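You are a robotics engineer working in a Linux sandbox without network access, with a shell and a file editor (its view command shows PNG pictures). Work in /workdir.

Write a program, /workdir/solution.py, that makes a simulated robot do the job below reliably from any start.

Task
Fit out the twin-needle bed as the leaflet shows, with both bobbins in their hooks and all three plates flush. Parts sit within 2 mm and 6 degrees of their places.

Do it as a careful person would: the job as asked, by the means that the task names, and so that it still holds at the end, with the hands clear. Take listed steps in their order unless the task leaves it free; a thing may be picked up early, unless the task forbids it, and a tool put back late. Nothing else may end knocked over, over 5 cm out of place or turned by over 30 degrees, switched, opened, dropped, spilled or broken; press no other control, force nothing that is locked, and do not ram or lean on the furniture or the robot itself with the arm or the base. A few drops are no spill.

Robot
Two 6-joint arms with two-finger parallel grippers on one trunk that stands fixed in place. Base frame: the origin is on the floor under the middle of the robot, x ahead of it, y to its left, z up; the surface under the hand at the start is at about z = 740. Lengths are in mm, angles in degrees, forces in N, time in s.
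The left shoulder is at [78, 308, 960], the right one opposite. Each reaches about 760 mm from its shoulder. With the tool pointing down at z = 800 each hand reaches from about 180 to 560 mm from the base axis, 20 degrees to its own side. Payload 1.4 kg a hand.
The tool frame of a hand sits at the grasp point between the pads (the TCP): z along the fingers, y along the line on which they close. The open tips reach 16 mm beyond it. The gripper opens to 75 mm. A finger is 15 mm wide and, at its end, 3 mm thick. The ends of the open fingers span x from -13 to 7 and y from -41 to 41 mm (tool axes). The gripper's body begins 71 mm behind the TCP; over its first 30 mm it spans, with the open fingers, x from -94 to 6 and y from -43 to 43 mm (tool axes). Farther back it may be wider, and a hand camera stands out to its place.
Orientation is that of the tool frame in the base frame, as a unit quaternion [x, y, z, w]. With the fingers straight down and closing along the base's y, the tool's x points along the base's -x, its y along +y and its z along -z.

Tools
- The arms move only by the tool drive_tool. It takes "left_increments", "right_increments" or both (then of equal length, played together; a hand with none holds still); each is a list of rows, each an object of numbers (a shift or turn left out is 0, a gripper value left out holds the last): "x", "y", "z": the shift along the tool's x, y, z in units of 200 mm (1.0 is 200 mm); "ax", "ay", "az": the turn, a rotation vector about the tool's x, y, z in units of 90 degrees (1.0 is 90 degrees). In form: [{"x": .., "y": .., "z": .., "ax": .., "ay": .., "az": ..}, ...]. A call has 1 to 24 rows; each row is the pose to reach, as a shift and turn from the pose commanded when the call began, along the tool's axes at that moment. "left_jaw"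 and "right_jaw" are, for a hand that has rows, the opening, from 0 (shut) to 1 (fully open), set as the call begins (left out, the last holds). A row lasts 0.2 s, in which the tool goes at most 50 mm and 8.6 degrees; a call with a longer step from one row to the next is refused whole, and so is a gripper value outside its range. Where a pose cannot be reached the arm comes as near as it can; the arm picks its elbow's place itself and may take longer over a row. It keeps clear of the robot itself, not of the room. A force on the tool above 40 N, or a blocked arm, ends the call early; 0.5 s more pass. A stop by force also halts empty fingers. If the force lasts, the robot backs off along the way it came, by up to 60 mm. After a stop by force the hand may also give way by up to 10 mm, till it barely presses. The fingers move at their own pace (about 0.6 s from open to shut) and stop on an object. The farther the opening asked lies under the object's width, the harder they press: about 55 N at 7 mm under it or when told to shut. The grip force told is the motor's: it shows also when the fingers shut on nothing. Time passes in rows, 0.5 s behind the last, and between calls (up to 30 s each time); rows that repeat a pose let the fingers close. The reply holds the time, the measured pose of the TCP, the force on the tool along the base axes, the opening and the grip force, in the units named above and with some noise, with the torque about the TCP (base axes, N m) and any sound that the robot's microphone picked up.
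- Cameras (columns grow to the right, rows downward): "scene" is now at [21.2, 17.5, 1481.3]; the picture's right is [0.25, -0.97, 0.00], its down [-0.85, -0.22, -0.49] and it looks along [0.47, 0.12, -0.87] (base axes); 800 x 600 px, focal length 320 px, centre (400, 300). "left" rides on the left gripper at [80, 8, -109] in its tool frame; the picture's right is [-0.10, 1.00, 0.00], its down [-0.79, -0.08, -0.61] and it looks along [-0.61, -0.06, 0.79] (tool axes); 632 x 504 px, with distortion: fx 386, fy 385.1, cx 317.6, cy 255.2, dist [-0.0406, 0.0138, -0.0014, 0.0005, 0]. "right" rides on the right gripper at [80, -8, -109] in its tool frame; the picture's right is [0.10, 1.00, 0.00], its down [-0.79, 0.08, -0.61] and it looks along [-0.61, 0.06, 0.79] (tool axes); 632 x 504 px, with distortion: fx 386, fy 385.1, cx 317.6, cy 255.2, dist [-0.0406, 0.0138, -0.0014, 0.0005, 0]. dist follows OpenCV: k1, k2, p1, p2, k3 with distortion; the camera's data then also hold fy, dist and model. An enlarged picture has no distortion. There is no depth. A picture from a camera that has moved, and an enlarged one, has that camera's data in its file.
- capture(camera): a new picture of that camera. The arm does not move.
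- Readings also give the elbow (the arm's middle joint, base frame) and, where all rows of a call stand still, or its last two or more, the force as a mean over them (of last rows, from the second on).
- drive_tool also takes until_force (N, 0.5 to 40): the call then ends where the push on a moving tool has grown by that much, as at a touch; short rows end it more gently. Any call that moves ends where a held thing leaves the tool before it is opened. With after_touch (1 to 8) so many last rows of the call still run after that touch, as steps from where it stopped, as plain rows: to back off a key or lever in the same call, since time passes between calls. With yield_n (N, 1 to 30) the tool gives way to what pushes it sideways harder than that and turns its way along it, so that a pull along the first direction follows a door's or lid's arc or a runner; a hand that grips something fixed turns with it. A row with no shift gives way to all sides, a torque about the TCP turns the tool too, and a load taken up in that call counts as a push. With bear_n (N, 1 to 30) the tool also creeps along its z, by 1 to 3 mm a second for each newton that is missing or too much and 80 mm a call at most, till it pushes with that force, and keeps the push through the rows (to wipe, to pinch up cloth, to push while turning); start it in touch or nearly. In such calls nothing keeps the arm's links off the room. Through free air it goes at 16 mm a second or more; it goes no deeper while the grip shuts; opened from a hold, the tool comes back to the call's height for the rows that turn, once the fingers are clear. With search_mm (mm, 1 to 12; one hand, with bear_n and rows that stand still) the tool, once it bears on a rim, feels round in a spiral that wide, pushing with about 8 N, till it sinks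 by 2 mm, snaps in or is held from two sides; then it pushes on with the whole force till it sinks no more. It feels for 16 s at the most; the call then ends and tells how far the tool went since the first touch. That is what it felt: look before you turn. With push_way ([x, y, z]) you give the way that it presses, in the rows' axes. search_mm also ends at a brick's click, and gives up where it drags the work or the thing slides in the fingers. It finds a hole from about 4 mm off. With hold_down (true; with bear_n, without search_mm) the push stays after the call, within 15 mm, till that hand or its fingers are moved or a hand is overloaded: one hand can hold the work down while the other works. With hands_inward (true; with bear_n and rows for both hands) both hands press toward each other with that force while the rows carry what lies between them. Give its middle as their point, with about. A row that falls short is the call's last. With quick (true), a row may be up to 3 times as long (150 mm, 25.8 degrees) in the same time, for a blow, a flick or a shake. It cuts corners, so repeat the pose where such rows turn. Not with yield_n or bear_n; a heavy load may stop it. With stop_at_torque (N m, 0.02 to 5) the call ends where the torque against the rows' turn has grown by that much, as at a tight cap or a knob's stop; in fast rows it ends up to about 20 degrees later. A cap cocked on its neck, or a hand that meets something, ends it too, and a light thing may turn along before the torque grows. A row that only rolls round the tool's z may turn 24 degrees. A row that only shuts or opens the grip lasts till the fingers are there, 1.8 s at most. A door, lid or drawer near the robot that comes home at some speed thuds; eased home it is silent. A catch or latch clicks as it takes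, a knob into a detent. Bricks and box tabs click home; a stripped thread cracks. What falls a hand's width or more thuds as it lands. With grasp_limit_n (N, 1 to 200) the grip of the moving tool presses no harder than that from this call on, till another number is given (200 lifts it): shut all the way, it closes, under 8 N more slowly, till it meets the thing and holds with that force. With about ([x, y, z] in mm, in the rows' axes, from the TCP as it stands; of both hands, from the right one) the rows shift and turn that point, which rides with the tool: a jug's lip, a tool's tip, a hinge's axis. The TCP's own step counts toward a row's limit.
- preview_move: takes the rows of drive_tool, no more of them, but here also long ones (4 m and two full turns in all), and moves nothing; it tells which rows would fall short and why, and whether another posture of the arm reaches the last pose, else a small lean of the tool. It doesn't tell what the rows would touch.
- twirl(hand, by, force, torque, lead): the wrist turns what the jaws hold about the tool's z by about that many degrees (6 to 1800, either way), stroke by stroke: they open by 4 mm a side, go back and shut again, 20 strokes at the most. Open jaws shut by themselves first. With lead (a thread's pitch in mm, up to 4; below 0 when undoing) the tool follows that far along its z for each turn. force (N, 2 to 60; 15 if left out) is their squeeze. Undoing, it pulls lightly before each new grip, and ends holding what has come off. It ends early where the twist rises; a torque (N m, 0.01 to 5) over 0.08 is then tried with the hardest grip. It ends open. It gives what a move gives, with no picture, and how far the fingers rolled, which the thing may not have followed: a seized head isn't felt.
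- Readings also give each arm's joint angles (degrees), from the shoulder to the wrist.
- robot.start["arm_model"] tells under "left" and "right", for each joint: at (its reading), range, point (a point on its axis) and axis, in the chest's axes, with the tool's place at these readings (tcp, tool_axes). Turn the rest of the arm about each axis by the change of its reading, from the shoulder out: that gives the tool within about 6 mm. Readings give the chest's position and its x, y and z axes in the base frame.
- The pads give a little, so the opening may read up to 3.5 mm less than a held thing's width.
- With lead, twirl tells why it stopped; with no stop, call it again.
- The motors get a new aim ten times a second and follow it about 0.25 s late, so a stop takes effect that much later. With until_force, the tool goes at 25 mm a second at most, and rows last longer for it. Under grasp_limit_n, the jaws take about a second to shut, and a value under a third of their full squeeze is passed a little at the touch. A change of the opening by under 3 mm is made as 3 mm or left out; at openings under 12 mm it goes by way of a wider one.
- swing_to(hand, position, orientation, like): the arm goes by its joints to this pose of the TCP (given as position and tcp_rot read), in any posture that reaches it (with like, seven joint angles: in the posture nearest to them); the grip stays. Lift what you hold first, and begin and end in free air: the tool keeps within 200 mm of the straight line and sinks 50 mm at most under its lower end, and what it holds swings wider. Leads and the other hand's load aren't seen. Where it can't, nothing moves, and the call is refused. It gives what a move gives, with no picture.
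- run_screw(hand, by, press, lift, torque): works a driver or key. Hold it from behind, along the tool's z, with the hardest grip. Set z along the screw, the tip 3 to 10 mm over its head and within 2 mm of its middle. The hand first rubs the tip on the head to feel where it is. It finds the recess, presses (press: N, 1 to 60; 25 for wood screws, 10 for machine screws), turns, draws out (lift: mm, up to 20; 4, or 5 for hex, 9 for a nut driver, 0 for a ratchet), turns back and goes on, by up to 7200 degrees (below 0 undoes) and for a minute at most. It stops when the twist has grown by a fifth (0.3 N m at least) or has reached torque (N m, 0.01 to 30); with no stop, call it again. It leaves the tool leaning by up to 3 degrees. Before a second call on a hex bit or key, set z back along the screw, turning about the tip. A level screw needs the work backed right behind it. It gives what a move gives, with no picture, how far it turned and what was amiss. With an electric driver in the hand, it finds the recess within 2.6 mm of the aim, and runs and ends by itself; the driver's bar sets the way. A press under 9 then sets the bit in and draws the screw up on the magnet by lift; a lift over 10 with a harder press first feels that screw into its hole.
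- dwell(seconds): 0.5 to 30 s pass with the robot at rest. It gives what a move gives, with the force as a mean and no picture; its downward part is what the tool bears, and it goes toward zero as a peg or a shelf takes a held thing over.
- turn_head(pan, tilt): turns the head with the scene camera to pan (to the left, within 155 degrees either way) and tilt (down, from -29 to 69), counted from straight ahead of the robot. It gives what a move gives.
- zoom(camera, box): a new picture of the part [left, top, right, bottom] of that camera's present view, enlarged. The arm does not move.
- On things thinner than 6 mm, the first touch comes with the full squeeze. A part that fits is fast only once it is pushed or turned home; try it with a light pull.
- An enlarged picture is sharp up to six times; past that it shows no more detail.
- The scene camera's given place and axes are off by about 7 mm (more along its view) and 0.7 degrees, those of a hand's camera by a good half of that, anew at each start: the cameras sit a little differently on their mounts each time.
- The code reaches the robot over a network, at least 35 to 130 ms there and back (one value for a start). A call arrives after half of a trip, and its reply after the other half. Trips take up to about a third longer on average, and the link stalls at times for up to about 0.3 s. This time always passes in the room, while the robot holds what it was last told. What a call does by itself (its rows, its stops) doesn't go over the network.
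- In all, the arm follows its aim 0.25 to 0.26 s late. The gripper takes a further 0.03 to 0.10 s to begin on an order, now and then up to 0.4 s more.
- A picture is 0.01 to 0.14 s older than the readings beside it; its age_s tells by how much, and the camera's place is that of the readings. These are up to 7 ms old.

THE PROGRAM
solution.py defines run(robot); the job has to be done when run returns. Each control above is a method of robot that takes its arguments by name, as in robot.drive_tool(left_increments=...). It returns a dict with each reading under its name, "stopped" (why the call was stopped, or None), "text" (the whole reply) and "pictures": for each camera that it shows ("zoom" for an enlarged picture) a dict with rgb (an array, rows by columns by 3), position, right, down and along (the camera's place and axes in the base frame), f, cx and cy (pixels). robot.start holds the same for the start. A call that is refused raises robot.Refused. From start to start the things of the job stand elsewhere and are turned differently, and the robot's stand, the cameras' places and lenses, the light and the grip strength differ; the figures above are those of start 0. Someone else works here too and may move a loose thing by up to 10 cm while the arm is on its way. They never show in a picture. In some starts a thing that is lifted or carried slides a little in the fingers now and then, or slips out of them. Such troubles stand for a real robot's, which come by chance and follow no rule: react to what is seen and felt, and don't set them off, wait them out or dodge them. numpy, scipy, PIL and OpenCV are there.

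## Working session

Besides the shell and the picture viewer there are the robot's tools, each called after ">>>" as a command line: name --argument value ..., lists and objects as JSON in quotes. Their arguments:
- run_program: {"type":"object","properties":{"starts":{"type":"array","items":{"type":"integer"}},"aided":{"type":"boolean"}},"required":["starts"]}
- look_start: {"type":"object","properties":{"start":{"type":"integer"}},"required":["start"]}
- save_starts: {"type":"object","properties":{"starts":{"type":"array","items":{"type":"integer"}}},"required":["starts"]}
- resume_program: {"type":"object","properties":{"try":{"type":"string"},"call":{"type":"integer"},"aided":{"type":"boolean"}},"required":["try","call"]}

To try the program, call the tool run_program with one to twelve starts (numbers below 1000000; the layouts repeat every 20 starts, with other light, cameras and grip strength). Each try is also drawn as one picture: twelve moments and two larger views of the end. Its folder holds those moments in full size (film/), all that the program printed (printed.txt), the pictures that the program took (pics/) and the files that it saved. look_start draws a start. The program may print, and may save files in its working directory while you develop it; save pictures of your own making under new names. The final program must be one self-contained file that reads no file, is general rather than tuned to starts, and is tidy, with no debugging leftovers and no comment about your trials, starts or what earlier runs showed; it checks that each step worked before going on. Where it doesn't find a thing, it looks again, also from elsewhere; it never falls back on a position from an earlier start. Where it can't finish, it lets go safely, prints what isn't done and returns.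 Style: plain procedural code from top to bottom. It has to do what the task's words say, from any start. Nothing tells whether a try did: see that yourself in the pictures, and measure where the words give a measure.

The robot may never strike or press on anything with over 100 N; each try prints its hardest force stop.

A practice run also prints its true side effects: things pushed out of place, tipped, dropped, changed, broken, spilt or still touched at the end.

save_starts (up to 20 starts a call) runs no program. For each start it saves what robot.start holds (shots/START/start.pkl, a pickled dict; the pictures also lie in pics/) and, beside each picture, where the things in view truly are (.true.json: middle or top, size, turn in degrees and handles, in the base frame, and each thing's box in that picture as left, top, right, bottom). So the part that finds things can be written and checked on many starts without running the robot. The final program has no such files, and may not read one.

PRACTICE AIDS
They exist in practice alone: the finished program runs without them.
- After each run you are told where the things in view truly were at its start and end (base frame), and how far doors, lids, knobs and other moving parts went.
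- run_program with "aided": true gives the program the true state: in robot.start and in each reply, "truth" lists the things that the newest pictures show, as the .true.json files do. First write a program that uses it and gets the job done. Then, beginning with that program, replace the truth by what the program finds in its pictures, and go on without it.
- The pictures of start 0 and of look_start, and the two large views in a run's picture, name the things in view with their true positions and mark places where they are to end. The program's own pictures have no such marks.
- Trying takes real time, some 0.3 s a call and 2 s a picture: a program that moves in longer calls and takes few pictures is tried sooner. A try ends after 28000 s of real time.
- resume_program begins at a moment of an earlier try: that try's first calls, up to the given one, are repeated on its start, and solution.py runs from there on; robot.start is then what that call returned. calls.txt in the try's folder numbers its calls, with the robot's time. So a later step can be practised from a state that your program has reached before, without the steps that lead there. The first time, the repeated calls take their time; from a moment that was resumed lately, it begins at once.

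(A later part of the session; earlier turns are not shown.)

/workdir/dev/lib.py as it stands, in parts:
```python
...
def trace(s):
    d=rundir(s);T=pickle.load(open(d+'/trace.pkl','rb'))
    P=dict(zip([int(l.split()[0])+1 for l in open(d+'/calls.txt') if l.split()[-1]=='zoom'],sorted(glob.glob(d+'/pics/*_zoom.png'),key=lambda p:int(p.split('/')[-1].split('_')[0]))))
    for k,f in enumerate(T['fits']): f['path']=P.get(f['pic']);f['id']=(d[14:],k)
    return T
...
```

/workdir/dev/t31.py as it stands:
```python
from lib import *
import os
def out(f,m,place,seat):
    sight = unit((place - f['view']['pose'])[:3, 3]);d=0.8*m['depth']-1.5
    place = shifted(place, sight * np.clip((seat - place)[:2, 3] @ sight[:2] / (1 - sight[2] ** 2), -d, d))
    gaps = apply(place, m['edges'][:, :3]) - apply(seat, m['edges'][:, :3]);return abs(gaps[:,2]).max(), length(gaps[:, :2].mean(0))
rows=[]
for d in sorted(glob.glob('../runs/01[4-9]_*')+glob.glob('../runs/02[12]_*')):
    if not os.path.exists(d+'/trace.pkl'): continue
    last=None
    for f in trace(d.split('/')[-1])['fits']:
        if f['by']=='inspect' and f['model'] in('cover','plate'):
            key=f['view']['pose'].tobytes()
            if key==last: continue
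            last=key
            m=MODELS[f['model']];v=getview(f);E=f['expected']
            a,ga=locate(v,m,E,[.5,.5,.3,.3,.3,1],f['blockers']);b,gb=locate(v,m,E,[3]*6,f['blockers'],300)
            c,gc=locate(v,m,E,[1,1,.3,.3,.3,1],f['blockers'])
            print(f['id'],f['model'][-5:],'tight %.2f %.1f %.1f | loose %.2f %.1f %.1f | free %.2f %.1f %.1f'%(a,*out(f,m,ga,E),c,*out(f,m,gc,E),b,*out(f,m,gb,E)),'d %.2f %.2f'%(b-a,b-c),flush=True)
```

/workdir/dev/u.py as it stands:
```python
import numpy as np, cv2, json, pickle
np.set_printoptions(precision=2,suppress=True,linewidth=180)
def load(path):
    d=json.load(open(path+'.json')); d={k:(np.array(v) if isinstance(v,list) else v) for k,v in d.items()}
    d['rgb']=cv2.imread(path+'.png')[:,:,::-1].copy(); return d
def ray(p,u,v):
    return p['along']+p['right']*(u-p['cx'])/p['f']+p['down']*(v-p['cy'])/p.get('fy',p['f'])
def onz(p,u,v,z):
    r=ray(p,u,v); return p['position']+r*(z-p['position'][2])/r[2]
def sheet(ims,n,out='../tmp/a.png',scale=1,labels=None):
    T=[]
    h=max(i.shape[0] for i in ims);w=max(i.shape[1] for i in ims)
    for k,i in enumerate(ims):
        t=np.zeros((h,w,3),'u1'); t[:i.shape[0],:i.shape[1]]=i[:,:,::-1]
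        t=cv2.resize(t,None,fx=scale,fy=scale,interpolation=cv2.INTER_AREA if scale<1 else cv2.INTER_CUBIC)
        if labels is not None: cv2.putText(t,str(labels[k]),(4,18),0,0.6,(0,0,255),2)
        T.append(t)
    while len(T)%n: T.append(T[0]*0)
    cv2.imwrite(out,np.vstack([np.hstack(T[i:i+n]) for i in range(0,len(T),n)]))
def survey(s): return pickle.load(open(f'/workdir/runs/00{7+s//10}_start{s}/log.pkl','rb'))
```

```bash
cd /workdir && cat src/b_models.py src/c_vision.py
```

```text
def block(low, high, rounding):
    """The solid core of a box with rounded edges."""
    return box(np.add(low, rounding / 2), np.subtract(high, rounding / 2))


def shape(edges, solids):
    return {'edges': np.vstack(edges), 'solids': solids}


def lowest(model, frame):
    return apply(frame, model['edges'][:, :3])[:, 2].min()


def bed_shape():
    """Origin in the middle of the opening, level with the top; x away from the robot."""
    edges = [straight([-80, -125, 0], [-80, 125, 0], Z, -X, LIGHTER), straight([70, -125, 0], [70, 125, 0], Z, X),
             straight([-70, -125, 0], [-70, 125, 0], Z, X, SEAM)]
    solids = [box([-29, -5.7, -30], [29, 5.7, -11])]
    for s in (1, -1):
        edges += [straight([-80, s * 125, 0], [70, s * 125, 0], Z, s * Y),
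                  straight([-35, s * 79.4, 0], [35, s * 79.4, 0], Z, -s * Y, LIGHTER),
                  straight([-29, s * 74.2, -4.1], [29, s * 74.2, -4.1], Z, -s * Y, LIGHTER),
                  straight([-29, s * 5.7, -11], [29, s * 5.7, -11], Z, s * Y, count=14),
                  circle([0, s * 52, -15.8], 16.7, count=20)]
        solids += [box([s * 35.6, -125, -56], [s * 80, 125, 0]), box([-36, s * 79.4, -56], [36, s * 125, 0]),
                   box([s * 29.1, -80, -56], [s * 40, 80, -4.1]), box([-36, s * 74.2, -56], [36, s * 90, -4.1]),
                   cylinder(0, s * 52, 16.7, -30, -19)]
        for t in (1, -1):
            for near, far in ((0, 17), (23, 77)):
                edges += [straight([s * 35.6, t * near, 0], [s * 35.6, t * far, 0], Z, -s * X, LIGHTER),
                          straight([s * 29.1, t * near, -4.1], [s * 29.1, t * far, -4.1], Z, -s * X, LIGHTER)]
            edges += [straight([s * 35.4, t * 80, 0], [s * 35.4, t * 125, 0], Z, X, SEAM),
                      straight([s * 29, t * 17.4, 0], [s * 35, t * 17.4, 0], Z, -t * Y, LIGHTER),
                      straight([s * 29, t * 22.4, 0], [s * 35, t * 22.4, 0], Z, t * Y, LIGHTER),
                      straight([s * 29, t * 17.4, 0], [s * 29, t * 22.4, 0], Z, -s * X, LIGHTER)]
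            solids += [box([s * 29, t * 17.4, -5], [s * 40, t * 22.4, 0])]
    return shape(edges, solids)


def bobbin_shape():
    """Like every part, it has its origin in its underside and x along its length."""
    edges = []
    for height, face in ((11, Z), (0, -Z)):
        edges += [circle(height * Z, 12.87, face, count=56), circle(height * Z, 3.1, face, hole=True, count=20),
                  circle(height * Z - face, 12.87, -face), circle(height * Z - face, 12.27, -face)]
    return shape(edges, [cylinder(0, 0, 12.3, 0, 11), cylinder(0, 0, 12.87, 10, 11), cylinder(0, 0, 12.87, 0, 1)])


def dog_shape():
    body = [-20, -7.05, 0], [20, 7.05, 9.25], 0.3
    holes = [circle([s * 13, 0, height], 2.42, face, LIGHTER, hole=True, rounding=0.26, count=20)
             for s in (1, -1) for height, face in ((9.25, Z), (0, -Z))]
    teeth = [straight([x + s * 0.55, t * 3.5, 10.2], [x + s * 0.55, t * 6.7, 10.2], Z, s * X, FINE, 0.3, count=1)
             for x in TOOTH * np.arange(-6.5, 7) for s in (1, -1) for t in (1, -1)]
    return shape([box_edges(*body, count=14)] + holes + teeth, [block(*body)])


def plate_shape():
    edges, solids = [box_edges([-34.6, -16.8, 0], [34.6, 16.8, 4], 0.3)], []
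    for s in (1, -1):
        for height, face in ((4, Z), (0, -Z)):
            edges += [straight([-23.4, s * 8.8, height], [23.4, s * 8.8, height], face, -s * Y),
                      straight([s * 23.4, -8.8, height], [s * 23.4, 8.8, height], face, -s * X)]
        solids += [box([-34.4, s * 8.9, 0.1], [34.4, s * 16.7, 3.9]),
                   box([s * 23.5, -16.7, 0.1], [s * 34.4, 16.7, 3.9])]
    return shape(edges, solids)


def cover_shape():
    sheet, handle = ([-34.6, -27.75, 0], [34.6, 27.75, 4], 0.6), ([-13, -6.1, 3.5], [13, 6.1, 16.2], 1.5)
    return shape([box_edges(*sheet), box_edges(*handle, count=8)], [block(*sheet), block(*handle)])


def guide_shape():
    body, fence = ([-26, -11, 0], [22.3, 11, 9], 0.5), ([22.3, -18, 0], [26.7, 18, 18], 0.5)
    holes = [circle([s * 14, 0, height], 3.1, face, hole=True, count=16)
             for s in (1, -1) for height, face in ((9, Z), (0, -Z))]
    return shape([box_edges(*body), box_edges(*fence)] + holes, [block(*body), block(*fence)])


def finger_shape(width):
    """The fingers' outline as the hand's camera sees it, and the gripper's solids, in tool axes."""
    lines = [([7, 3.1, 14], [7, 7, -8], Y, 16), ([7, 8.75, -14], [7, 17.1, -34], Y, 16),
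             ([7, 1.1, 16], [7, 2.3, 16], Z, 3), ([-10.3, 0, 10], [-25.9, 0, -12], -Y, 10),
             ([-30.6, 0, -20], [-41.4, 0, -35], -Y, 10)]
    edges, solids = [], [box([-94, -70, -200], [8, 70, -56])]
    for s in (1, -1):
        for start, end, outward, count in lines:
            start, end = (np.array([start, end]) + width / 2 * Y) * [1, s, 1]
            two = unit(np.cross(end - start, [0.6, 0, -0.8]))
            one = unit(np.cross(two, end - start))
            edges.append(straight(start, end, one, two * np.sign(two @ (outward * [1, s, 1])), DARKER, count=count))
        for taper, thickness in ((0.18, 5.6), (0.42, 2.9)):
            solids.append(np.array([[1, 0, 0, 7], [0, 0, 1, 16], [-0.82, 0, 0.58, 14.2], [0, -s, 0, -width / 2],
                                    [0, s, taper, width / 2 + thickness]]))
    return shape(edges, solids)


# A grip is the width and the pose of the fingertips' middle in the part, closing along y.  The
# period is the turn after which a part looks the same, the depth how far it enters its seat, the
# slack how far it may be turned as it enters, and the release how far the jaws may open there.
BED = bed_shape()
BOBBIN = dict(bobbin_shape(), period=15, radius=13, depth=8.3, slack=[2, 2, 10], release=5,
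              grips=[(26, level(7 * Z))], spare_grips=[])
DOG = dict(dog_shape(), period=180, radius=21, depth=7.3, slack=[1.5, 1.5, 0.7], release=18,
           grips=[(14, level(4.7 * Z))], spare_grips=[(40, level(4.7 * Z, 90)), (10, pose(turn(90 * X), 5 * Z))])
PLATE = dict(plate_shape(), period=180, radius=39, depth=4, slack=[1.1, 0.9, 0.35], release=14,
             grips=[(34, level([-12, 0, 3.5]))], spare_grips=[])
COVER = dict(cover_shape(), period=180, radius=45, depth=4, slack=[0.9, 0.9, 0.35], release=20,
             grips=[(12, level([-4, 0, 9]))], spare_grips=[(26, level(9 * Z, 90))])
GUIDE = dict(guide_shape(), period=360, radius=32, depth=7, slack=[1.5, 1.5, 0.8], release=16,
             grips=[(width, level(5 * Z, yaw)) for width, yaw in ((22, 0), (22, 180), (53, 90), (53, -90))],
             spare_grips=[])

# The leaflet's steps: each part with its seat in the bed.
STEPS = {'left bobbin': (BOBBIN, level([0, 52, -19.2])),
         'right bobbin': (BOBBIN, level([0, -52, -19.2])),
         'feed dog': (DOG, level([0, 0, -10.6])),
         'throat plate': (PLATE, level([0, 0, -4])),
         'right hook cover': (COVER, level([0, -50.9, -4])),
         'left hook cover': (COVER, level([0, 50.9, -4])),
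         'edge guide': (GUIDE, level([-59, -50, 0], 90))}


# ---------------------------------------------------------------- vision
# A view is a pinhole picture with its camera's pose.  A blocker is (solids, pose, margin):
# something that may stand between the camera and the shape that is looked for.

def grain_of(image):
    """The steepest change of colour from pixel to pixel that is taken for noise."""
    slopes = length(cv2.Sobel(cv2.blur(image, (1, 3)), -1, 1, 0)[::3, ::3]) / 8
    return np.clip(1.3 * np.median(slopes), GRAIN / 2, GRAIN)


def view_of(picture):
    axes = np.column_stack([picture['right'], picture['down'], picture['along']])
    image = cv2.GaussianBlur(np.asarray(picture['rgb'], np.float32), (0, 0), 0.6)
    return {'image': image, 'grain': grain_of(image), 'f': picture['f'],
            'centre': np.array([picture['cx'], picture['cy']]) - 0.5,
            'pose': pose(Rotation.from_matrix(axes).as_matrix(), picture['position'])}


def project(view, points):
    local = (points - view['pose'][:3, 3]) @ view['pose'][:3, :3]
    return local[..., :2] / local[..., 2:].clip(1) * view['f'] + view['centre']


def on_plane(view, pixel, height):
    """The point at this height that is seen at the pixel."""
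    sight = view['pose'][:3, :3] @ np.append((pixel - view['centre']) / view['f'], 1)
    return view['pose'][:3, 3] + sight * (height - view['pose'][2, 3]) / sight[2]


def scale_at(view, frame):
    """Pixels per mm at this place."""
    return view['f'] / max(60.0, (frame[:3, 3] - view['pose'][:3, 3]) @ view['pose'][:3, 2])


def sample(view, pixels):
    pixels = pixels.astype(np.float32)
    return cv2.remap(view['image'], pixels[..., 0], pixels[..., 1], cv2.INTER_LINEAR, borderMode=cv2.BORDER_REPLICATE)


def visible_edges(view, model, frame, blockers):
    """The edge samples in sight: points, pixels, picture normals toward face one, looks."""
    eye = view['pose'][:3, 3]
    local_eye = apply(inverse(frame), eye)
    local, seen = outline(model['edges'], local_eye)
    points = apply(frame, local)
    pixels = project(view, points)
    seen &= ((pixels > 4) & (pixels < np.array(view['image'].shape[1::-1]) - 5)).all(1)
    seen &= (model['edges'][:, 10] != FINE) | (scale_at(view, frame) > NEAR)
    seen[seen] = ~screened(local[seen], local_eye, model['solids'], -0.15)
    for solids, place, margin in blockers:
        back = inverse(place)
        seen[seen] = ~screened(apply(back, points[seen]), apply(back, eye), solids, margin)
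    edges, points, pixels = model['edges'][seen], points[seen], pixels[seen]
    along = np.cross(edges[:, 3:6], edges[:, 6:9]) @ frame[:3, :3].T
    normals = unit(project(view, points + 0.1 * along) - pixels)[:, ::-1] * [1, -1]
    return points, pixels, normals, np.where(edges[:, 10] == FINE, LIGHTER, edges[:, 10])


def edge_hits(view, pixels, normals, looks, reach):
    """Every edge in the picture across each sample: its offset in pixels and strength (0 to 1)."""
    steps = np.arange(-reach - 1, reach + 2)
    lines = pixels[:, None] + normals[:, None] * steps[:, None]
    strips = [sample(view, lines + side * normals[:, None, ::-1] * [1, -1]) for side in (-2, -1, 0, 1, 2)]
    profile = np.mean(strips, 0)
    slope = gaussian_filter1d(profile, 0.7, axis=1, order=1)
    signed = length(slope) * np.sign(slope.sum(2))
    trough = 2 * (np.roll(profile, 2, 1) + np.roll(profile, -2, 1) - 2 * profile).mean(2) - 2 * length(slope)
    looks = looks[:, None]
    response = np.where(looks == SEAM, trough, np.where(looks == ANY, abs(signed), looks * signed))
    before, peak, after = response[:, :-2], response[:, 1:-1], response[:, 2:]
    square = (peak - 0.4 * length(strips[-1] - strips[0])[:, 1:-1]).clip(0)
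    strength = ((square - view['grain']) / (square + view['grain'])).clip(0) * (peak > before) * (peak >= after)
    return steps[1:-1] + (0.5 * (before - after) / (before - 2 * peak + after - 1e-9)).clip(-1, 1), strength


def fit(view, model, frame, expected, spread, blockers=(), reach=2.0):
    """Draws the pose onto the picture's edges; gives the share of them that is borne out, and the pose.

    The spread tells how far the pose may differ from the expected one, along and about its own axes.
    """
    stiffness = np.diag(1 / np.square(np.asarray(spread, float)))
    widest = max(3.0, reach * scale_at(view, frame))
    support = 0.0
    for span in (widest, max(2.0, widest / 3)):
        points, pixels, normals, looks = visible_edges(view, model, frame, blockers)
        if len(points) < 20:
            return 0.0, frame
        offsets, strength = edge_hits(view, pixels, normals, looks, int(span) + 1)
        axes = frame[:3, :3].T
        motions = [*axes, *(np.radians(np.cross(axis, points - frame[:3, 3])) for axis in axes)]
        moved = np.array([project(view, points + 0.01 * motion) for motion in motions])
        slopes = 100 * ((moved - pixels) * normals).sum(2).T
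        gap = inverse(frame) @ expected
        prior, step = np.concatenate([gap[:3, 3], turn_of(gap)]), np.zeros(6)
        for width in np.geomspace(span * 0.7, 0.8, 8):
            weights = strength * np.exp(-0.5 * ((offsets - (slopes @ step)[:, None]) / width) ** 2)
            best = np.arange(len(points)), weights.argmax(1)
            weighted = slopes.T * weights[best]
            step = np.linalg.solve(weighted @ slopes + stiffness, weighted @ offsets[best] + stiffness @ prior)
            support = weights[best].mean() - (step - prior) @ stiffness @ (step - prior) / (2 * len(points))
        frame = frame @ pose(turn(step[3:]), step[:3])
    return support, frame


def edge_maps(view, cell):
    """Coarse maps of edge strength: 16 by the direction of the lighter side, then 16 regardless of it."""
    smooth = cv2.GaussianBlur(view['image'], (0, 0), 0.8)
    du, dv = cv2.Sobel(smooth, -1, 1, 0) / 8, cv2.Sobel(smooth, -1, 0, 1) / 8
    power = du ** 2 + dv ** 2
    channel = power.argmax(2)[..., None]
    angle = np.arctan2(np.take_along_axis(dv, channel, 2), np.take_along_axis(du, channel, 2))[..., 0]
    size = np.sqrt(power.sum(2))
    peaked = (size / (cv2.dilate(size, np.ones((5, 5))) + 1e-6)) ** 2
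    strength = (120 * peaked * ((size - view['grain']) / (size + view['grain'])).clip(0)).astype(np.uint8)
    bins = np.floor(angle * 8 / np.pi).astype(int) % 16
    patch = np.ones((cell + 1, cell + 1))
    maps = np.array([cv2.dilate(strength * (bins == k), patch)[::cell, ::cell] for k in range(16)])
    maps = np.maximum(maps, np.roll(maps, 1, 0))
    maps += np.array([cv2.dilate(layer, np.ones((3, 3))) for layer in maps])
    return np.concatenate([maps, np.maximum(maps, np.roll(maps, 8, 0))])


def slide(view, model, guesses, distance, blockers=()):
    """Slides each guessed pose across the picture to where its edges match best; the best come first."""
    scale = scale_at(view, guesses[0])
    cell = max(2, round(0.8 * scale))
    radius = int(distance * scale / cell) + 1
    maps = np.pad(edge_maps(view, cell), ((0, 0), (radius, radius + 1), (radius, radius + 1)))
    windows = np.lib.stride_tricks.sliding_window_view(maps, (2 * radius + 1, 2 * radius + 1), (1, 2))
    matches = []
    for guess in guesses:
        _, pixels, normals, looks = visible_edges(view, model, guess, blockers)
        direction = np.round(np.arctan2(normals[:, 1], normals[:, 0]) * 8 / np.pi).astype(int)
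        layers = (direction + 8 * (looks == DARKER)) % 16 + 16 * (abs(looks) != 1)
        columns, rows = np.round(pixels / cell).astype(int).T
        votes = windows[layers, rows, columns].sum(0, np.int32) / (len(layers) + 10)
        for _ in range(2):
            row, column = np.unravel_index(votes.argmax(), votes.shape)
            move = view['pose'][:3, :2] @ [column - radius, row - radius] * cell / scale_at(view, guess)
            matches.append((votes.max(), shifted(guess, move)))
            votes[max(0, row - 3):row + 4, max(0, column - 3):column + 4] = 0
    return [frame for _, frame in sorted(matches, key=lambda match: -match[0])]


def best(fits):
    return max(fits, key=lambda found: found[0])


def locate(view, model, expected, spread, blockers=(), count=60):
    """Searches for the shape within about twice the spread around the expected pose."""
    steps = np.random.default_rng(0).normal(size=(count, 6)) * spread * 0.8
    guesses = [expected] + [expected @ pose(turn(step[3:]), step[:3]) for step in steps]
    starts = [expected] + slide(view, model, guesses, 3 * max(spread[:3]), blockers)[:3 + count // 20]
    return best(fit(view, model, start, expected, spread, blockers, reach) for start in starts for reach in (2.0, 0.8))


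def evidence(view, model, found, blockers):
    """Weighs a fit against fits of the same shape in which other edges show."""
    return (found[0] - 0.3) * len(visible_edges(view, model, found[1], blockers)[0])


def from_above(views, middle, size, scale):
    """Joins views from one point into one that looks straight down on a field of this size (mm)."""
    eye, corner = views[0]['pose'][:3, 3], middle[:2] + np.divide(size, 2)
    rows, columns = np.mgrid[:int(size[0] * scale), :int(size[1] * scale)].astype(np.float32)
    points = np.dstack([corner[0] - rows / scale, corner[1] - columns / scale, 0 * rows + middle[2]])
    image, total = np.zeros(points.shape, np.float32), 1e-6
    for view in views:
        pixels = project(view, points)
        weight = np.minimum(pixels, view['image'].shape[1::-1] - pixels).min(2, keepdims=True).clip(0) ** 2
        image, total = image + weight * sample(view, pixels), total + weight
    return {'image': (image / total).astype(np.float32), 'grain': GRAIN, 'f': scale * (eye[2] - middle[2]),
            'centre': scale * (corner - eye[:2])[::-1], 'pose': pose(np.column_stack([-Y, -X, -Z]), eye)}
```

```bash
cd /workdir/dev && cat lib.py && cat tail.py && python - <<'EOF'
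from lib import *
import collections
print(collections.Counter((f['by'],f['model']) for f in trace('022_start45')['fits']))
EOF
```

```text
import glob,time
from u import sheet,survey,pickle
for f in sorted(glob.glob('/workdir/src/[a-y]_*.py')): exec(compile(open(f).read(),f,'exec'))
def draw(view,items,z=1,im=None,gamma=.8):
    if im is None: im=cv2.resize((255*(view['image'].clip(0,255)/255.)**gamma).astype('u1'),None,fx=z,fy=z,interpolation=cv2.INTER_CUBIC)
    for k,(model,frame,*b) in enumerate(items):
        _,px,n,l=visible_edges(view,model,frame,b[0] if b else ())
        for q in (px+.5)*z-.5: cv2.circle(im,(int(q[0]*8),int(q[1]*8)),7,[(255,0,0),(0,255,0),(0,128,255),(255,0,255)][k%4],-1,cv2.LINE_AA,3)
    return im
def bundle(make,par,free,groups,frames,expected,spread,rounds=(6,4,3,2),stiff=.3):
    """groups: list of list of (view,arg,blockers)"""
    for span in rounds:
        n=len(free);N=n+6*len(frames);Js=[];O=[];S=[]
        for g,(G,F) in enumerate(zip(groups,frames)):
            for v,arg,bl in G:
                m=make(par,arg);pts,px,nr,lk=visible_edges(v,m,F,bl);eye=apply(inverse(F),v['pose'][:3,3])
                if len(pts)<5: continue
                allp=apply(F,outline(m['edges'],eye)[0]);idx=length(pts[:,None]-allp).argmin(1)
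                J=np.zeros((len(pts),N))
                for j,k in enumerate(free):
                    q=dict(par);q[k]+=.01;J[:,j]=((project(v,apply(F,outline(make(q,arg)['edges'],eye)[0][idx]))-px)*nr).sum(1)*100
                ax=F[:3,:3].T
                for j,mo in enumerate([*ax,*(np.radians(np.cross(a,pts-F[:3,3])) for a in ax)]): J[:,n+6*g+j]=((project(v,pts+.01*mo)-px)*nr).sum(1)*100
                o,s=edge_hits(v,px,nr,lk,span+1);Js.append(J);O.append(o);S.append(s)
        J=np.vstack(Js);O=np.vstack(O);S=np.vstack(S);K=np.diag([stiff]*n+list(1/np.square(spread))*len(frames));x=np.zeros(N)
        pr=np.concatenate([np.zeros(n)]+[np.r_[(inverse(F)@E)[:3,3],turn_of(inverse(F)@E)] for F,E in zip(frames,expected)])
        for w in np.geomspace(span*.7,max(.8,span/3),6):
            W=S*np.exp(-.5*((O-(J@x)[:,None])/w)**2);b=np.arange(len(W)),W.argmax(1);A=J.T*W[b];x=np.linalg.solve(A@J+K,A@O[b]+K@pr)
        for k,v in zip(free,x): par[k]+=v
        frames=[F@pose(turn(x[n+6*g+3:n+6*g+6]),x[n+6*g:n+6*g+3]) for g,F in enumerate(frames)]
    print('support',round(W[b].mean(),3),'med',round(np.median(abs(O[b]-J@x)),2),{k:round(float(par[k]),2) for k in free})
    return frames
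for _m, _n in zip((BOBBIN, DOG, PLATE, COVER, GUIDE), ('bobbin', 'feed dog', 'throat plate', 'hook cover', 'edge guide')): _m['name'] = _n
MODELS={m.get('name','bed'):m for m in(BED,BOBBIN,DOG,PLATE,COVER,GUIDE)};MODELS['fingers']=finger_shape(75)
def rundir(s): return sorted(glob.glob(f'/workdir/runs/*{s}' if '_' in str(s) else f'/workdir/runs/*_start{s}'))[-1]
def trace(s):
    d=rundir(s);T=pickle.load(open(d+'/trace.pkl','rb'))
    P=dict(zip([int(l.split()[0])+1 for l in open(d+'/calls.txt') if l.split()[-1]=='zoom'],sorted(glob.glob(d+'/pics/*_zoom.png'),key=lambda p:int(p.split('/')[-1].split('_')[0]))))
    for k,f in enumerate(T['fits']): f['path']=P.get(f['pic']);f['id']=(d[14:],k)
    return T
def getview(f):
    im=cv2.GaussianBlur(cv2.imread(f['path'])[:,:,::-1].astype('f4'),(0,0),.6);return dict(f['view'],image=im,grain=grain_of(im))
np.set_printoptions(precision=2,suppress=True,linewidth=200)
def getjob(s,k):
    S=pickle.load(open(rundir(s)+'/trace.pkl','rb'))['surveys'][k]
    return dict(view=dict(S['view'],grain=1.5,image=cv2.imread(rundir(s)+'/survey%d.jpg'%k)[:,:,::-1].astype('f4')),bed=S['bed'],fitted=dict(list(STEPS.items())[:S['fitted']]),empty=[],missed=[])


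# ======== development trace
import pickle, sys, traceback, time
np.set_printoptions(precision=2, suppress=True, linewidth=200)
_T = {'pic': -1, 'depth': 0, 'fits': [], 'lines': [], 'calls': 0, 'time': 0, 'moves': [], 'anchors': []}
def _say(*a): _T['lines'].append('%4d %5.0f ' % (_T['calls'], _T['time']) + ' '.join(str(x) for x in a))
def _wrap(name, before=None, after=None):
    f = globals()[name]
    def g(*a, **k):
        if before: before(*a, **k)
        r = f(*a, **k)
        if after: after(r, *a, **k)
        return r
    globals()[name] = g
for _m, _n in zip((BOBBIN, DOG, PLATE, COVER, GUIDE), ('bobbin', 'feed dog', 'throat plate', 'hook cover', 'edge guide')): _m['name'] = _n
def _name(m): return m.get('name', 'bed' if m is BED else 'fingers')
def _in(*a, **k): _T['depth'] += 1
def _rec(kind, r, view, model, expected, spread, blockers):
    _T['depth'] -= 1
    if _T['depth'] or 'pic' not in view: return
    _T['fits'].append(dict(pic=view['pic'], view={k: view[k] for k in ('f', 'centre', 'pose')}, model=_name(model), expected=expected, spread=spread, blockers=blockers, support=r[0], seen=r[1], by=sys._getframe(3).f_code.co_name))
    _say('      #%d' % (len(_T['fits']) - 1), kind, _name(model), 'pic', view['pic'], 'sup %.2f' % r[0], difference(r[1], expected))
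_wrap('fit', _in, lambda r, view, model, frame, expected, spread, blockers=(), *a, **k: _rec('fit', r, view, model, expected, spread, blockers))
_wrap('locate', _in, lambda r, view, model, expected, spread, blockers=(), *a, **k: _rec('loc', r, view, model, expected, spread, blockers))
_wrap('look', None, lambda r, *a: r.update(pic=_T['calls'] + 1))
_wrap('locate_tumbled', _in, lambda r, job, model, view, o, spot, d, blockers: _rec('tum', r, view, model, level(spot), [9] * 6, blockers))
def _anch(r, arm, *a):
    _T['anchors'].append((arm['hand'], arm['joints'], arm['read'], tool(arm), sys._getframe(2).f_code.co_name)); _say('      anchor', arm['error'][:3, 3], turn_of(arm['error']))
_wrap('anchor', None, _anch)
_wrap('miss', None, lambda r, arm, held, goal, tol: _say('    miss %.1f' % r, weighting(arm, held, np.ones(6)) @ difference(goal, tool(arm) @ held)))
_wrap('pulse', lambda arm, step: _T.update(q=arm['joints'], fr=arm['friction'].copy()), lambda r, arm, step: (_T['moves'].append((arm['hand'], _T['q'], step, arm['joints'] - _T['q'], _T['fr'])), _say('        pulse', step, arm['joints'] - _T['q'])))
for _n in ('sink', 'wiggle'):
    _wrap(_n, lambda arm, *a: _T.update(t=tool(arm)), lambda r, arm, held, x, n=_n: _say('   ', n, np.round(x, 1), '->', difference(tool(arm), _T['t'])))
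_wrap('travel', None, lambda r, arm, goals, *a, **k: _say('      travel', arm['hand'], goals[-1][:3, 3], 'off', difference(tool(arm), goals[-1]), 'w', arm['width']))
_wrap('set_jaws', None, lambda r, arm, o, **k: _say('    jaws', o, arm['width'], _T['grip']))
for _n in ('find_upright', 'find_moved'): _wrap(_n, None, lambda r, job, part, *a: _say(' found', part['name'], [(p[:3, 3].round().tolist(), round(yaw_of(p)), round(tilt_of(p))) for p in r]))
_T['surveys'] = []
def _surv(r, job):
    _say(' survey', len(_T['surveys'])); cv2.imwrite('survey%d.jpg' % len(_T['surveys']), job['view']['image'][:, :, ::-1].clip(0, 255).astype('u1'), [1, 97])
    _T['surveys'].append(dict(view={k: job['view'][k] for k in ('f', 'centre', 'pose')}, bed=job.get('bed'), fitted=len(job['fitted'])))
_wrap('survey', None, _surv)
DROPS = ()
_play, _carry = play, carry
def carry(job, arm, part, held, target):
    _T.setdefault('rng', np.random.default_rng(int(job['bed'][0, 3] * 1000)))
    _T['drop'] = part['name'].split()[-1] in DROPS and _T.get('dropped') != len(job['fitted']) and (over_bed(job, target) or _T['rng'].random() < .3)
    if _T['drop']: _T['dropped'] = len(job['fitted'])
    return _carry(job, arm, part, held, target)
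def play(arm, commands, opening=None, **o):
    if not _T.get('drop'): return _play(arm, commands, opening, **o)
    _T['drop'] = False; k = _T['rng'].integers(1, len(commands) - 3)
    _play(arm, commands[:k]); _play(arm, commands[k:k + 3], arm['width'] + 20); _play(arm, [arm['joints']] * 4, 0)
    _say('!! TEST left the tool', tool(arm)[:3, 3]); return False
_wrap('pick', lambda job, part, plan, f: _say('  PICK', part['name'], plan['arm']['hand'], 'cost %.0f' % plan['cost'], 'lean %.0f' % (180 - tilt_of(plan['held'])), 'w', plan['width'], plan['source'][:3, 3].round(), round(yaw_of(plan['source'])), plan['target'][:3, 3].round(), round(yaw_of(plan['target'])), 'tilt', round(tilt_of(plan['source'])), round(tilt_of(plan['target']))),
      lambda r, job, part, plan, f: _say('  picked', None if r is None else difference(inverse(plan['held']) @ r, np.eye(4))))
_wrap('insert', lambda job, part, plan, *a: _T.update(seat=plan['target']), lambda r, *a: _say('  inserted', r if np.ndim(r) == 0 else difference(r, _T['seat'])))
_wrap('watch', None, lambda r, job, part, plan, *a, **k: _say('    watch', None if r is None else difference(tool(plan['arm']) @ r, _T['seat'])))
_wrap('standing_out', None, lambda r, *a: _say('    out %.2f' % r))
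_wrap('examine', None, lambda r, job, part, plan, *a: _say('  examined', plan['arm']['hand'], None if r is None else (r[:3, 3].round().tolist(), round(yaw_of(r)), round(tilt_of(r)))))
_wrap('inspect', None, lambda r, job, arm, part, seat, *a: _say('  inspect', None if r is None else difference(r, seat)))
_wrap('install', lambda job, part, seat, **k: _say('INSTALL', part['name']), lambda r, *a, **k: _say('installed', r))
_wrap('still_home', lambda job, *a: job['view'].update(pic=-1), lambda r, job, *a: (job['view'].pop('pic'), _say('still_home', r)))
CAP = 650
class _Spy:
    def __init__(s, robot): s.r = robot; s.start = robot.start; s.Refused = robot.Refused
    def __getattr__(s, n):
        def call(**k):
            if _T['calls'] > CAP: raise RuntimeError('CAP')
            r = getattr(s.r, n)(**k); _T['calls'] += 1; _T['grip'] = (r.get('left_gripper_force'), r.get('right_gripper_force')); _T['time'] = r.get('time', _T['time'])
            if r.get('stopped'): _say('!! STOPPED', n, r['stopped'])
            for l in r['text'].split('\n'):
                if 'sound' in l or 'hear' in l: _say('!!', l)
            return r
        return call
_run = run
def run(robot):
    t = time.time()
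    try: _run(_Spy(robot))
    except Exception: _say(traceback.format_exc()); print(traceback.format_exc()[-60:])
    _say('wall %.0f cpu %.0f' % (time.time() - t, time.process_time()))
    open('trace.txt', 'w').write('\n'.join(_T['lines']) + '\n')
    pickle.dump({k: _T[k] for k in ('fits', 'moves', 'anchors', 'surveys')}, open('trace.pkl', 'wb'))
Counter({('see_bed', 'bed'): 72, ('see_held', 'hook cover'): 25, ('pick', 'hook cover'): 12, ('see_held', 'bobbin'): 10, ('inspect', 'hook cover'): 10, ('see_held', 'edge guide'): 7, ('see_held', 'throat plate'): 6, ('see_held', 'feed dog'): 5, ('examine', 'hook cover'): 5, ('pick', 'bobbin'): 4, ('inspect', 'bobbin'): 4, ('calibrate', 'fingers'): 2, ('examine', 'bobbin'): 2, ('pick', 'feed dog'): 2, ('inspect', 'feed dog'): 2, ('pick', 'throat plate'): 2, ('inspect', 'throat plate'): 2, ('pick', 'edge guide'): 2, ('inspect', 'edge guide'): 2, ('still_home', 'hook cover'): 2, ('examine', 'feed dog'): 1, ('examine', 'throat plate'): 1, ('examine', 'edge guide'): 1, ('still_home', 'throat plate'): 1, ('still_home', 'edge guide'): 1})
```

```bash
cd /workdir/dev && sed -i "s/in('cover','plate')/in('hook cover','throat plate')/" t31.py && timeout 570 python t31.py > ../tmp/t31.txt; wc -l ../tmp/t31.txt; awk '{ if ($(NF-1)>0.03 || $NF>0.03 || $6>1.2|| $11>1.2) print}' ../tmp/t31.txt
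```

```text
84 ../tmp/t31.txt
('014_start24', 187) cover tight 0.53 1.1 0.8 | loose 0.54 1.1 0.8 | free 0.75 3.3 2.2 d 0.22 0.21
('014_start32', 212) plate tight 0.64 0.4 0.2 | loose 0.65 0.4 0.2 | free 0.69 0.5 0.3 d 0.05 0.04
('014_start32', 250) cover tight 0.71 0.8 0.7 | loose 0.72 0.8 0.7 | free 0.80 0.9 0.7 d 0.09 0.09
('014_start38', 158) cover tight 0.68 0.9 0.1 | loose 0.68 1.7 0.0 | free 0.73 0.9 0.2 d 0.04 0.05
('015_start32', 203) cover tight 0.50 2.5 1.1 | loose 0.52 2.4 1.1 | free 0.64 3.1 0.3 d 0.14 0.12
('015_start32', 220) cover tight 0.58 0.9 0.2 | loose 0.60 0.9 0.2 | free 0.66 0.9 0.2 d 0.08 0.06
('017_start21', 207) cover tight 0.75 1.2 0.0 | loose 0.80 0.7 0.0 | free 0.81 0.7 0.0 d 0.05 0.01
('017_start21', 226) cover tight 0.69 0.7 0.2 | loose 0.70 0.7 0.3 | free 0.75 1.2 0.2 d 0.07 0.05
('017_start25', 111) plate tight 0.47 0.7 0.1 | loose 0.47 0.7 0.1 | free 0.51 0.7 0.1 d 0.04 0.03
('018_start28', 116) cover tight 0.72 0.9 0.1 | loose 0.72 0.9 0.1 | free 0.82 0.9 0.1 d 0.10 0.10
('018_start30', 132) cover tight 0.61 0.5 0.2 | loose 0.61 0.5 0.2 | free 0.65 0.5 0.2 d 0.04 0.03
('018_start31', 88) cover tight 0.67 1.0 0.1 | loose 0.69 1.0 0.1 | free 0.72 1.0 0.1 d 0.04 0.03
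('018_start31', 104) cover tight 0.69 1.0 0.3 | loose 0.70 1.0 0.3 | free 0.73 1.0 0.3 d 0.04 0.03
('019_start33', 123) cover tight 0.66 0.8 0.1 | loose 0.73 0.9 0.2 | free 0.72 0.5 0.4 d 0.06 -0.00
('019_start34', 102) cover tight 0.64 0.7 0.1 | loose 0.65 0.7 0.1 | free 0.73 1.2 0.1 d 0.09 0.08
('019_start34', 118) cover tight 0.48 2.6 1.4 | loose 0.53 2.5 1.5 | free 0.61 3.0 0.2 d 0.13 0.08
('019_start35', 91) cover tight 0.73 0.7 0.0 | loose 0.75 0.7 0.1 | free 0.81 0.8 0.1 d 0.08 0.06
('019_start35', 178) cover tight 0.67 0.4 0.1 | loose 0.74 0.7 0.2 | free 0.74 0.7 0.0 d 0.07 0.01
('019_start37', 93) plate tight 0.77 0.5 0.1 | loose 0.76 0.5 0.1 | free 0.80 0.7 0.1 d 0.03 0.04
('019_start37', 107) cover tight 0.77 1.3 0.1 | loose 0.78 1.3 0.1 | free 0.79 1.3 0.1 d 0.02 0.01
('019_start39', 74) plate tight 0.71 0.8 0.4 | loose 0.70 0.8 0.4 | free 0.76 0.9 0.4 d 0.05 0.05
('019_start39', 144) cover tight 0.71 0.7 0.5 | loose 0.72 0.7 0.5 | free 0.75 0.6 0.5 d 0.04 0.03
('019_start40', 88) plate tight 0.52 0.9 0.4 | loose 0.56 1.0 0.5 | free 0.59 1.1 0.4 d 0.07 0.03
('019_start40', 155) cover tight 0.53 0.7 1.3 | loose 0.55 0.7 1.3 | free 0.64 0.7 1.3 d 0.11 0.09
('019_start41', 124) cover tight 0.66 0.9 0.2 | loose 0.66 0.8 0.2 | free 0.70 1.5 0.5 d 0.04 0.04
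('019_start42', 113) plate tight 0.63 0.6 0.2 | loose 0.63 0.6 0.2 | free 0.67 0.6 0.2 d 0.04 0.03
('019_start52', 98) cover tight 0.66 0.8 0.3 | loose 0.63 0.7 0.4 | free 0.75 0.8 1.7 d 0.08 0.11
('021_start51', 82) cover tight 0.66 0.7 0.1 | loose 0.71 0.9 0.1 | free 0.75 0.9 0.1 d 0.09 0.03
('021_start51', 102) cover tight 0.71 1.0 0.1 | loose 0.68 0.8 0.3 | free 0.73 1.1 0.1 d 0.03 0.06
('022_start44', 88) cover tight 0.65 0.7 0.2 | loose 0.70 0.6 0.2 | free 0.72 0.6 0.2 d 0.06 0.02
('022_start44', 102) cover tight 0.67 0.8 0.3 | loose 0.67 0.8 0.3 | free 0.71 0.6 0.3 d 0.04 0.03
('022_start45', 69) plate tight 0.45 0.9 0.2 | loose 0.45 0.9 0.2 | free 0.50 0.6 0.2 d 0.05 0.05
('022_start45', 85) cover tight 0.55 1.1 0.2 | loose 0.57 1.2 0.1 | free 0.67 1.2 0.8 d 0.12 0.10
('022_start45', 101) cover tight 0.62 1.3 0.4 | loose 0.62 1.3 0.4 | free 0.69 1.5 0.2 d 0.07 0.07
('022_start45', 117) cover tight 0.61 1.4 0.3 | loose 0.61 1.4 0.3 | free 0.68 2.3 1.8 d 0.08 0.08
('022_start45', 134) cover tight 0.61 1.3 0.3 | loose 0.61 1.3 0.5 | free 0.69 2.2 1.8 d 0.08 0.08
('022_start45', 157) cover tight 0.62 1.4 0.2 | loose 0.62 1.4 0.2 | free 0.67 1.5 0.7 d 0.05 0.05
```

```bash
cd /workdir/dev && cat sh2.py && python sh2.py 015_start32:203 019_start34:118 019_start52:98 019_start40:155
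```

```text
from lib import *
import sys
ims=[];L=[]
for a in sys.argv[1:]:
    s,ids=a.split(':');F=trace(s)['fits']
    for i in ids.split(','):
        f=F[int(i)];ims.append(draw(getview(f),[(MODELS[f['model']],f['seen'],f['blockers'])]));L.append(s+':'+i)
sheet(ims,min(3,len(ims)),labels=L,scale=.85 if len(ims)>3 else 1)
```

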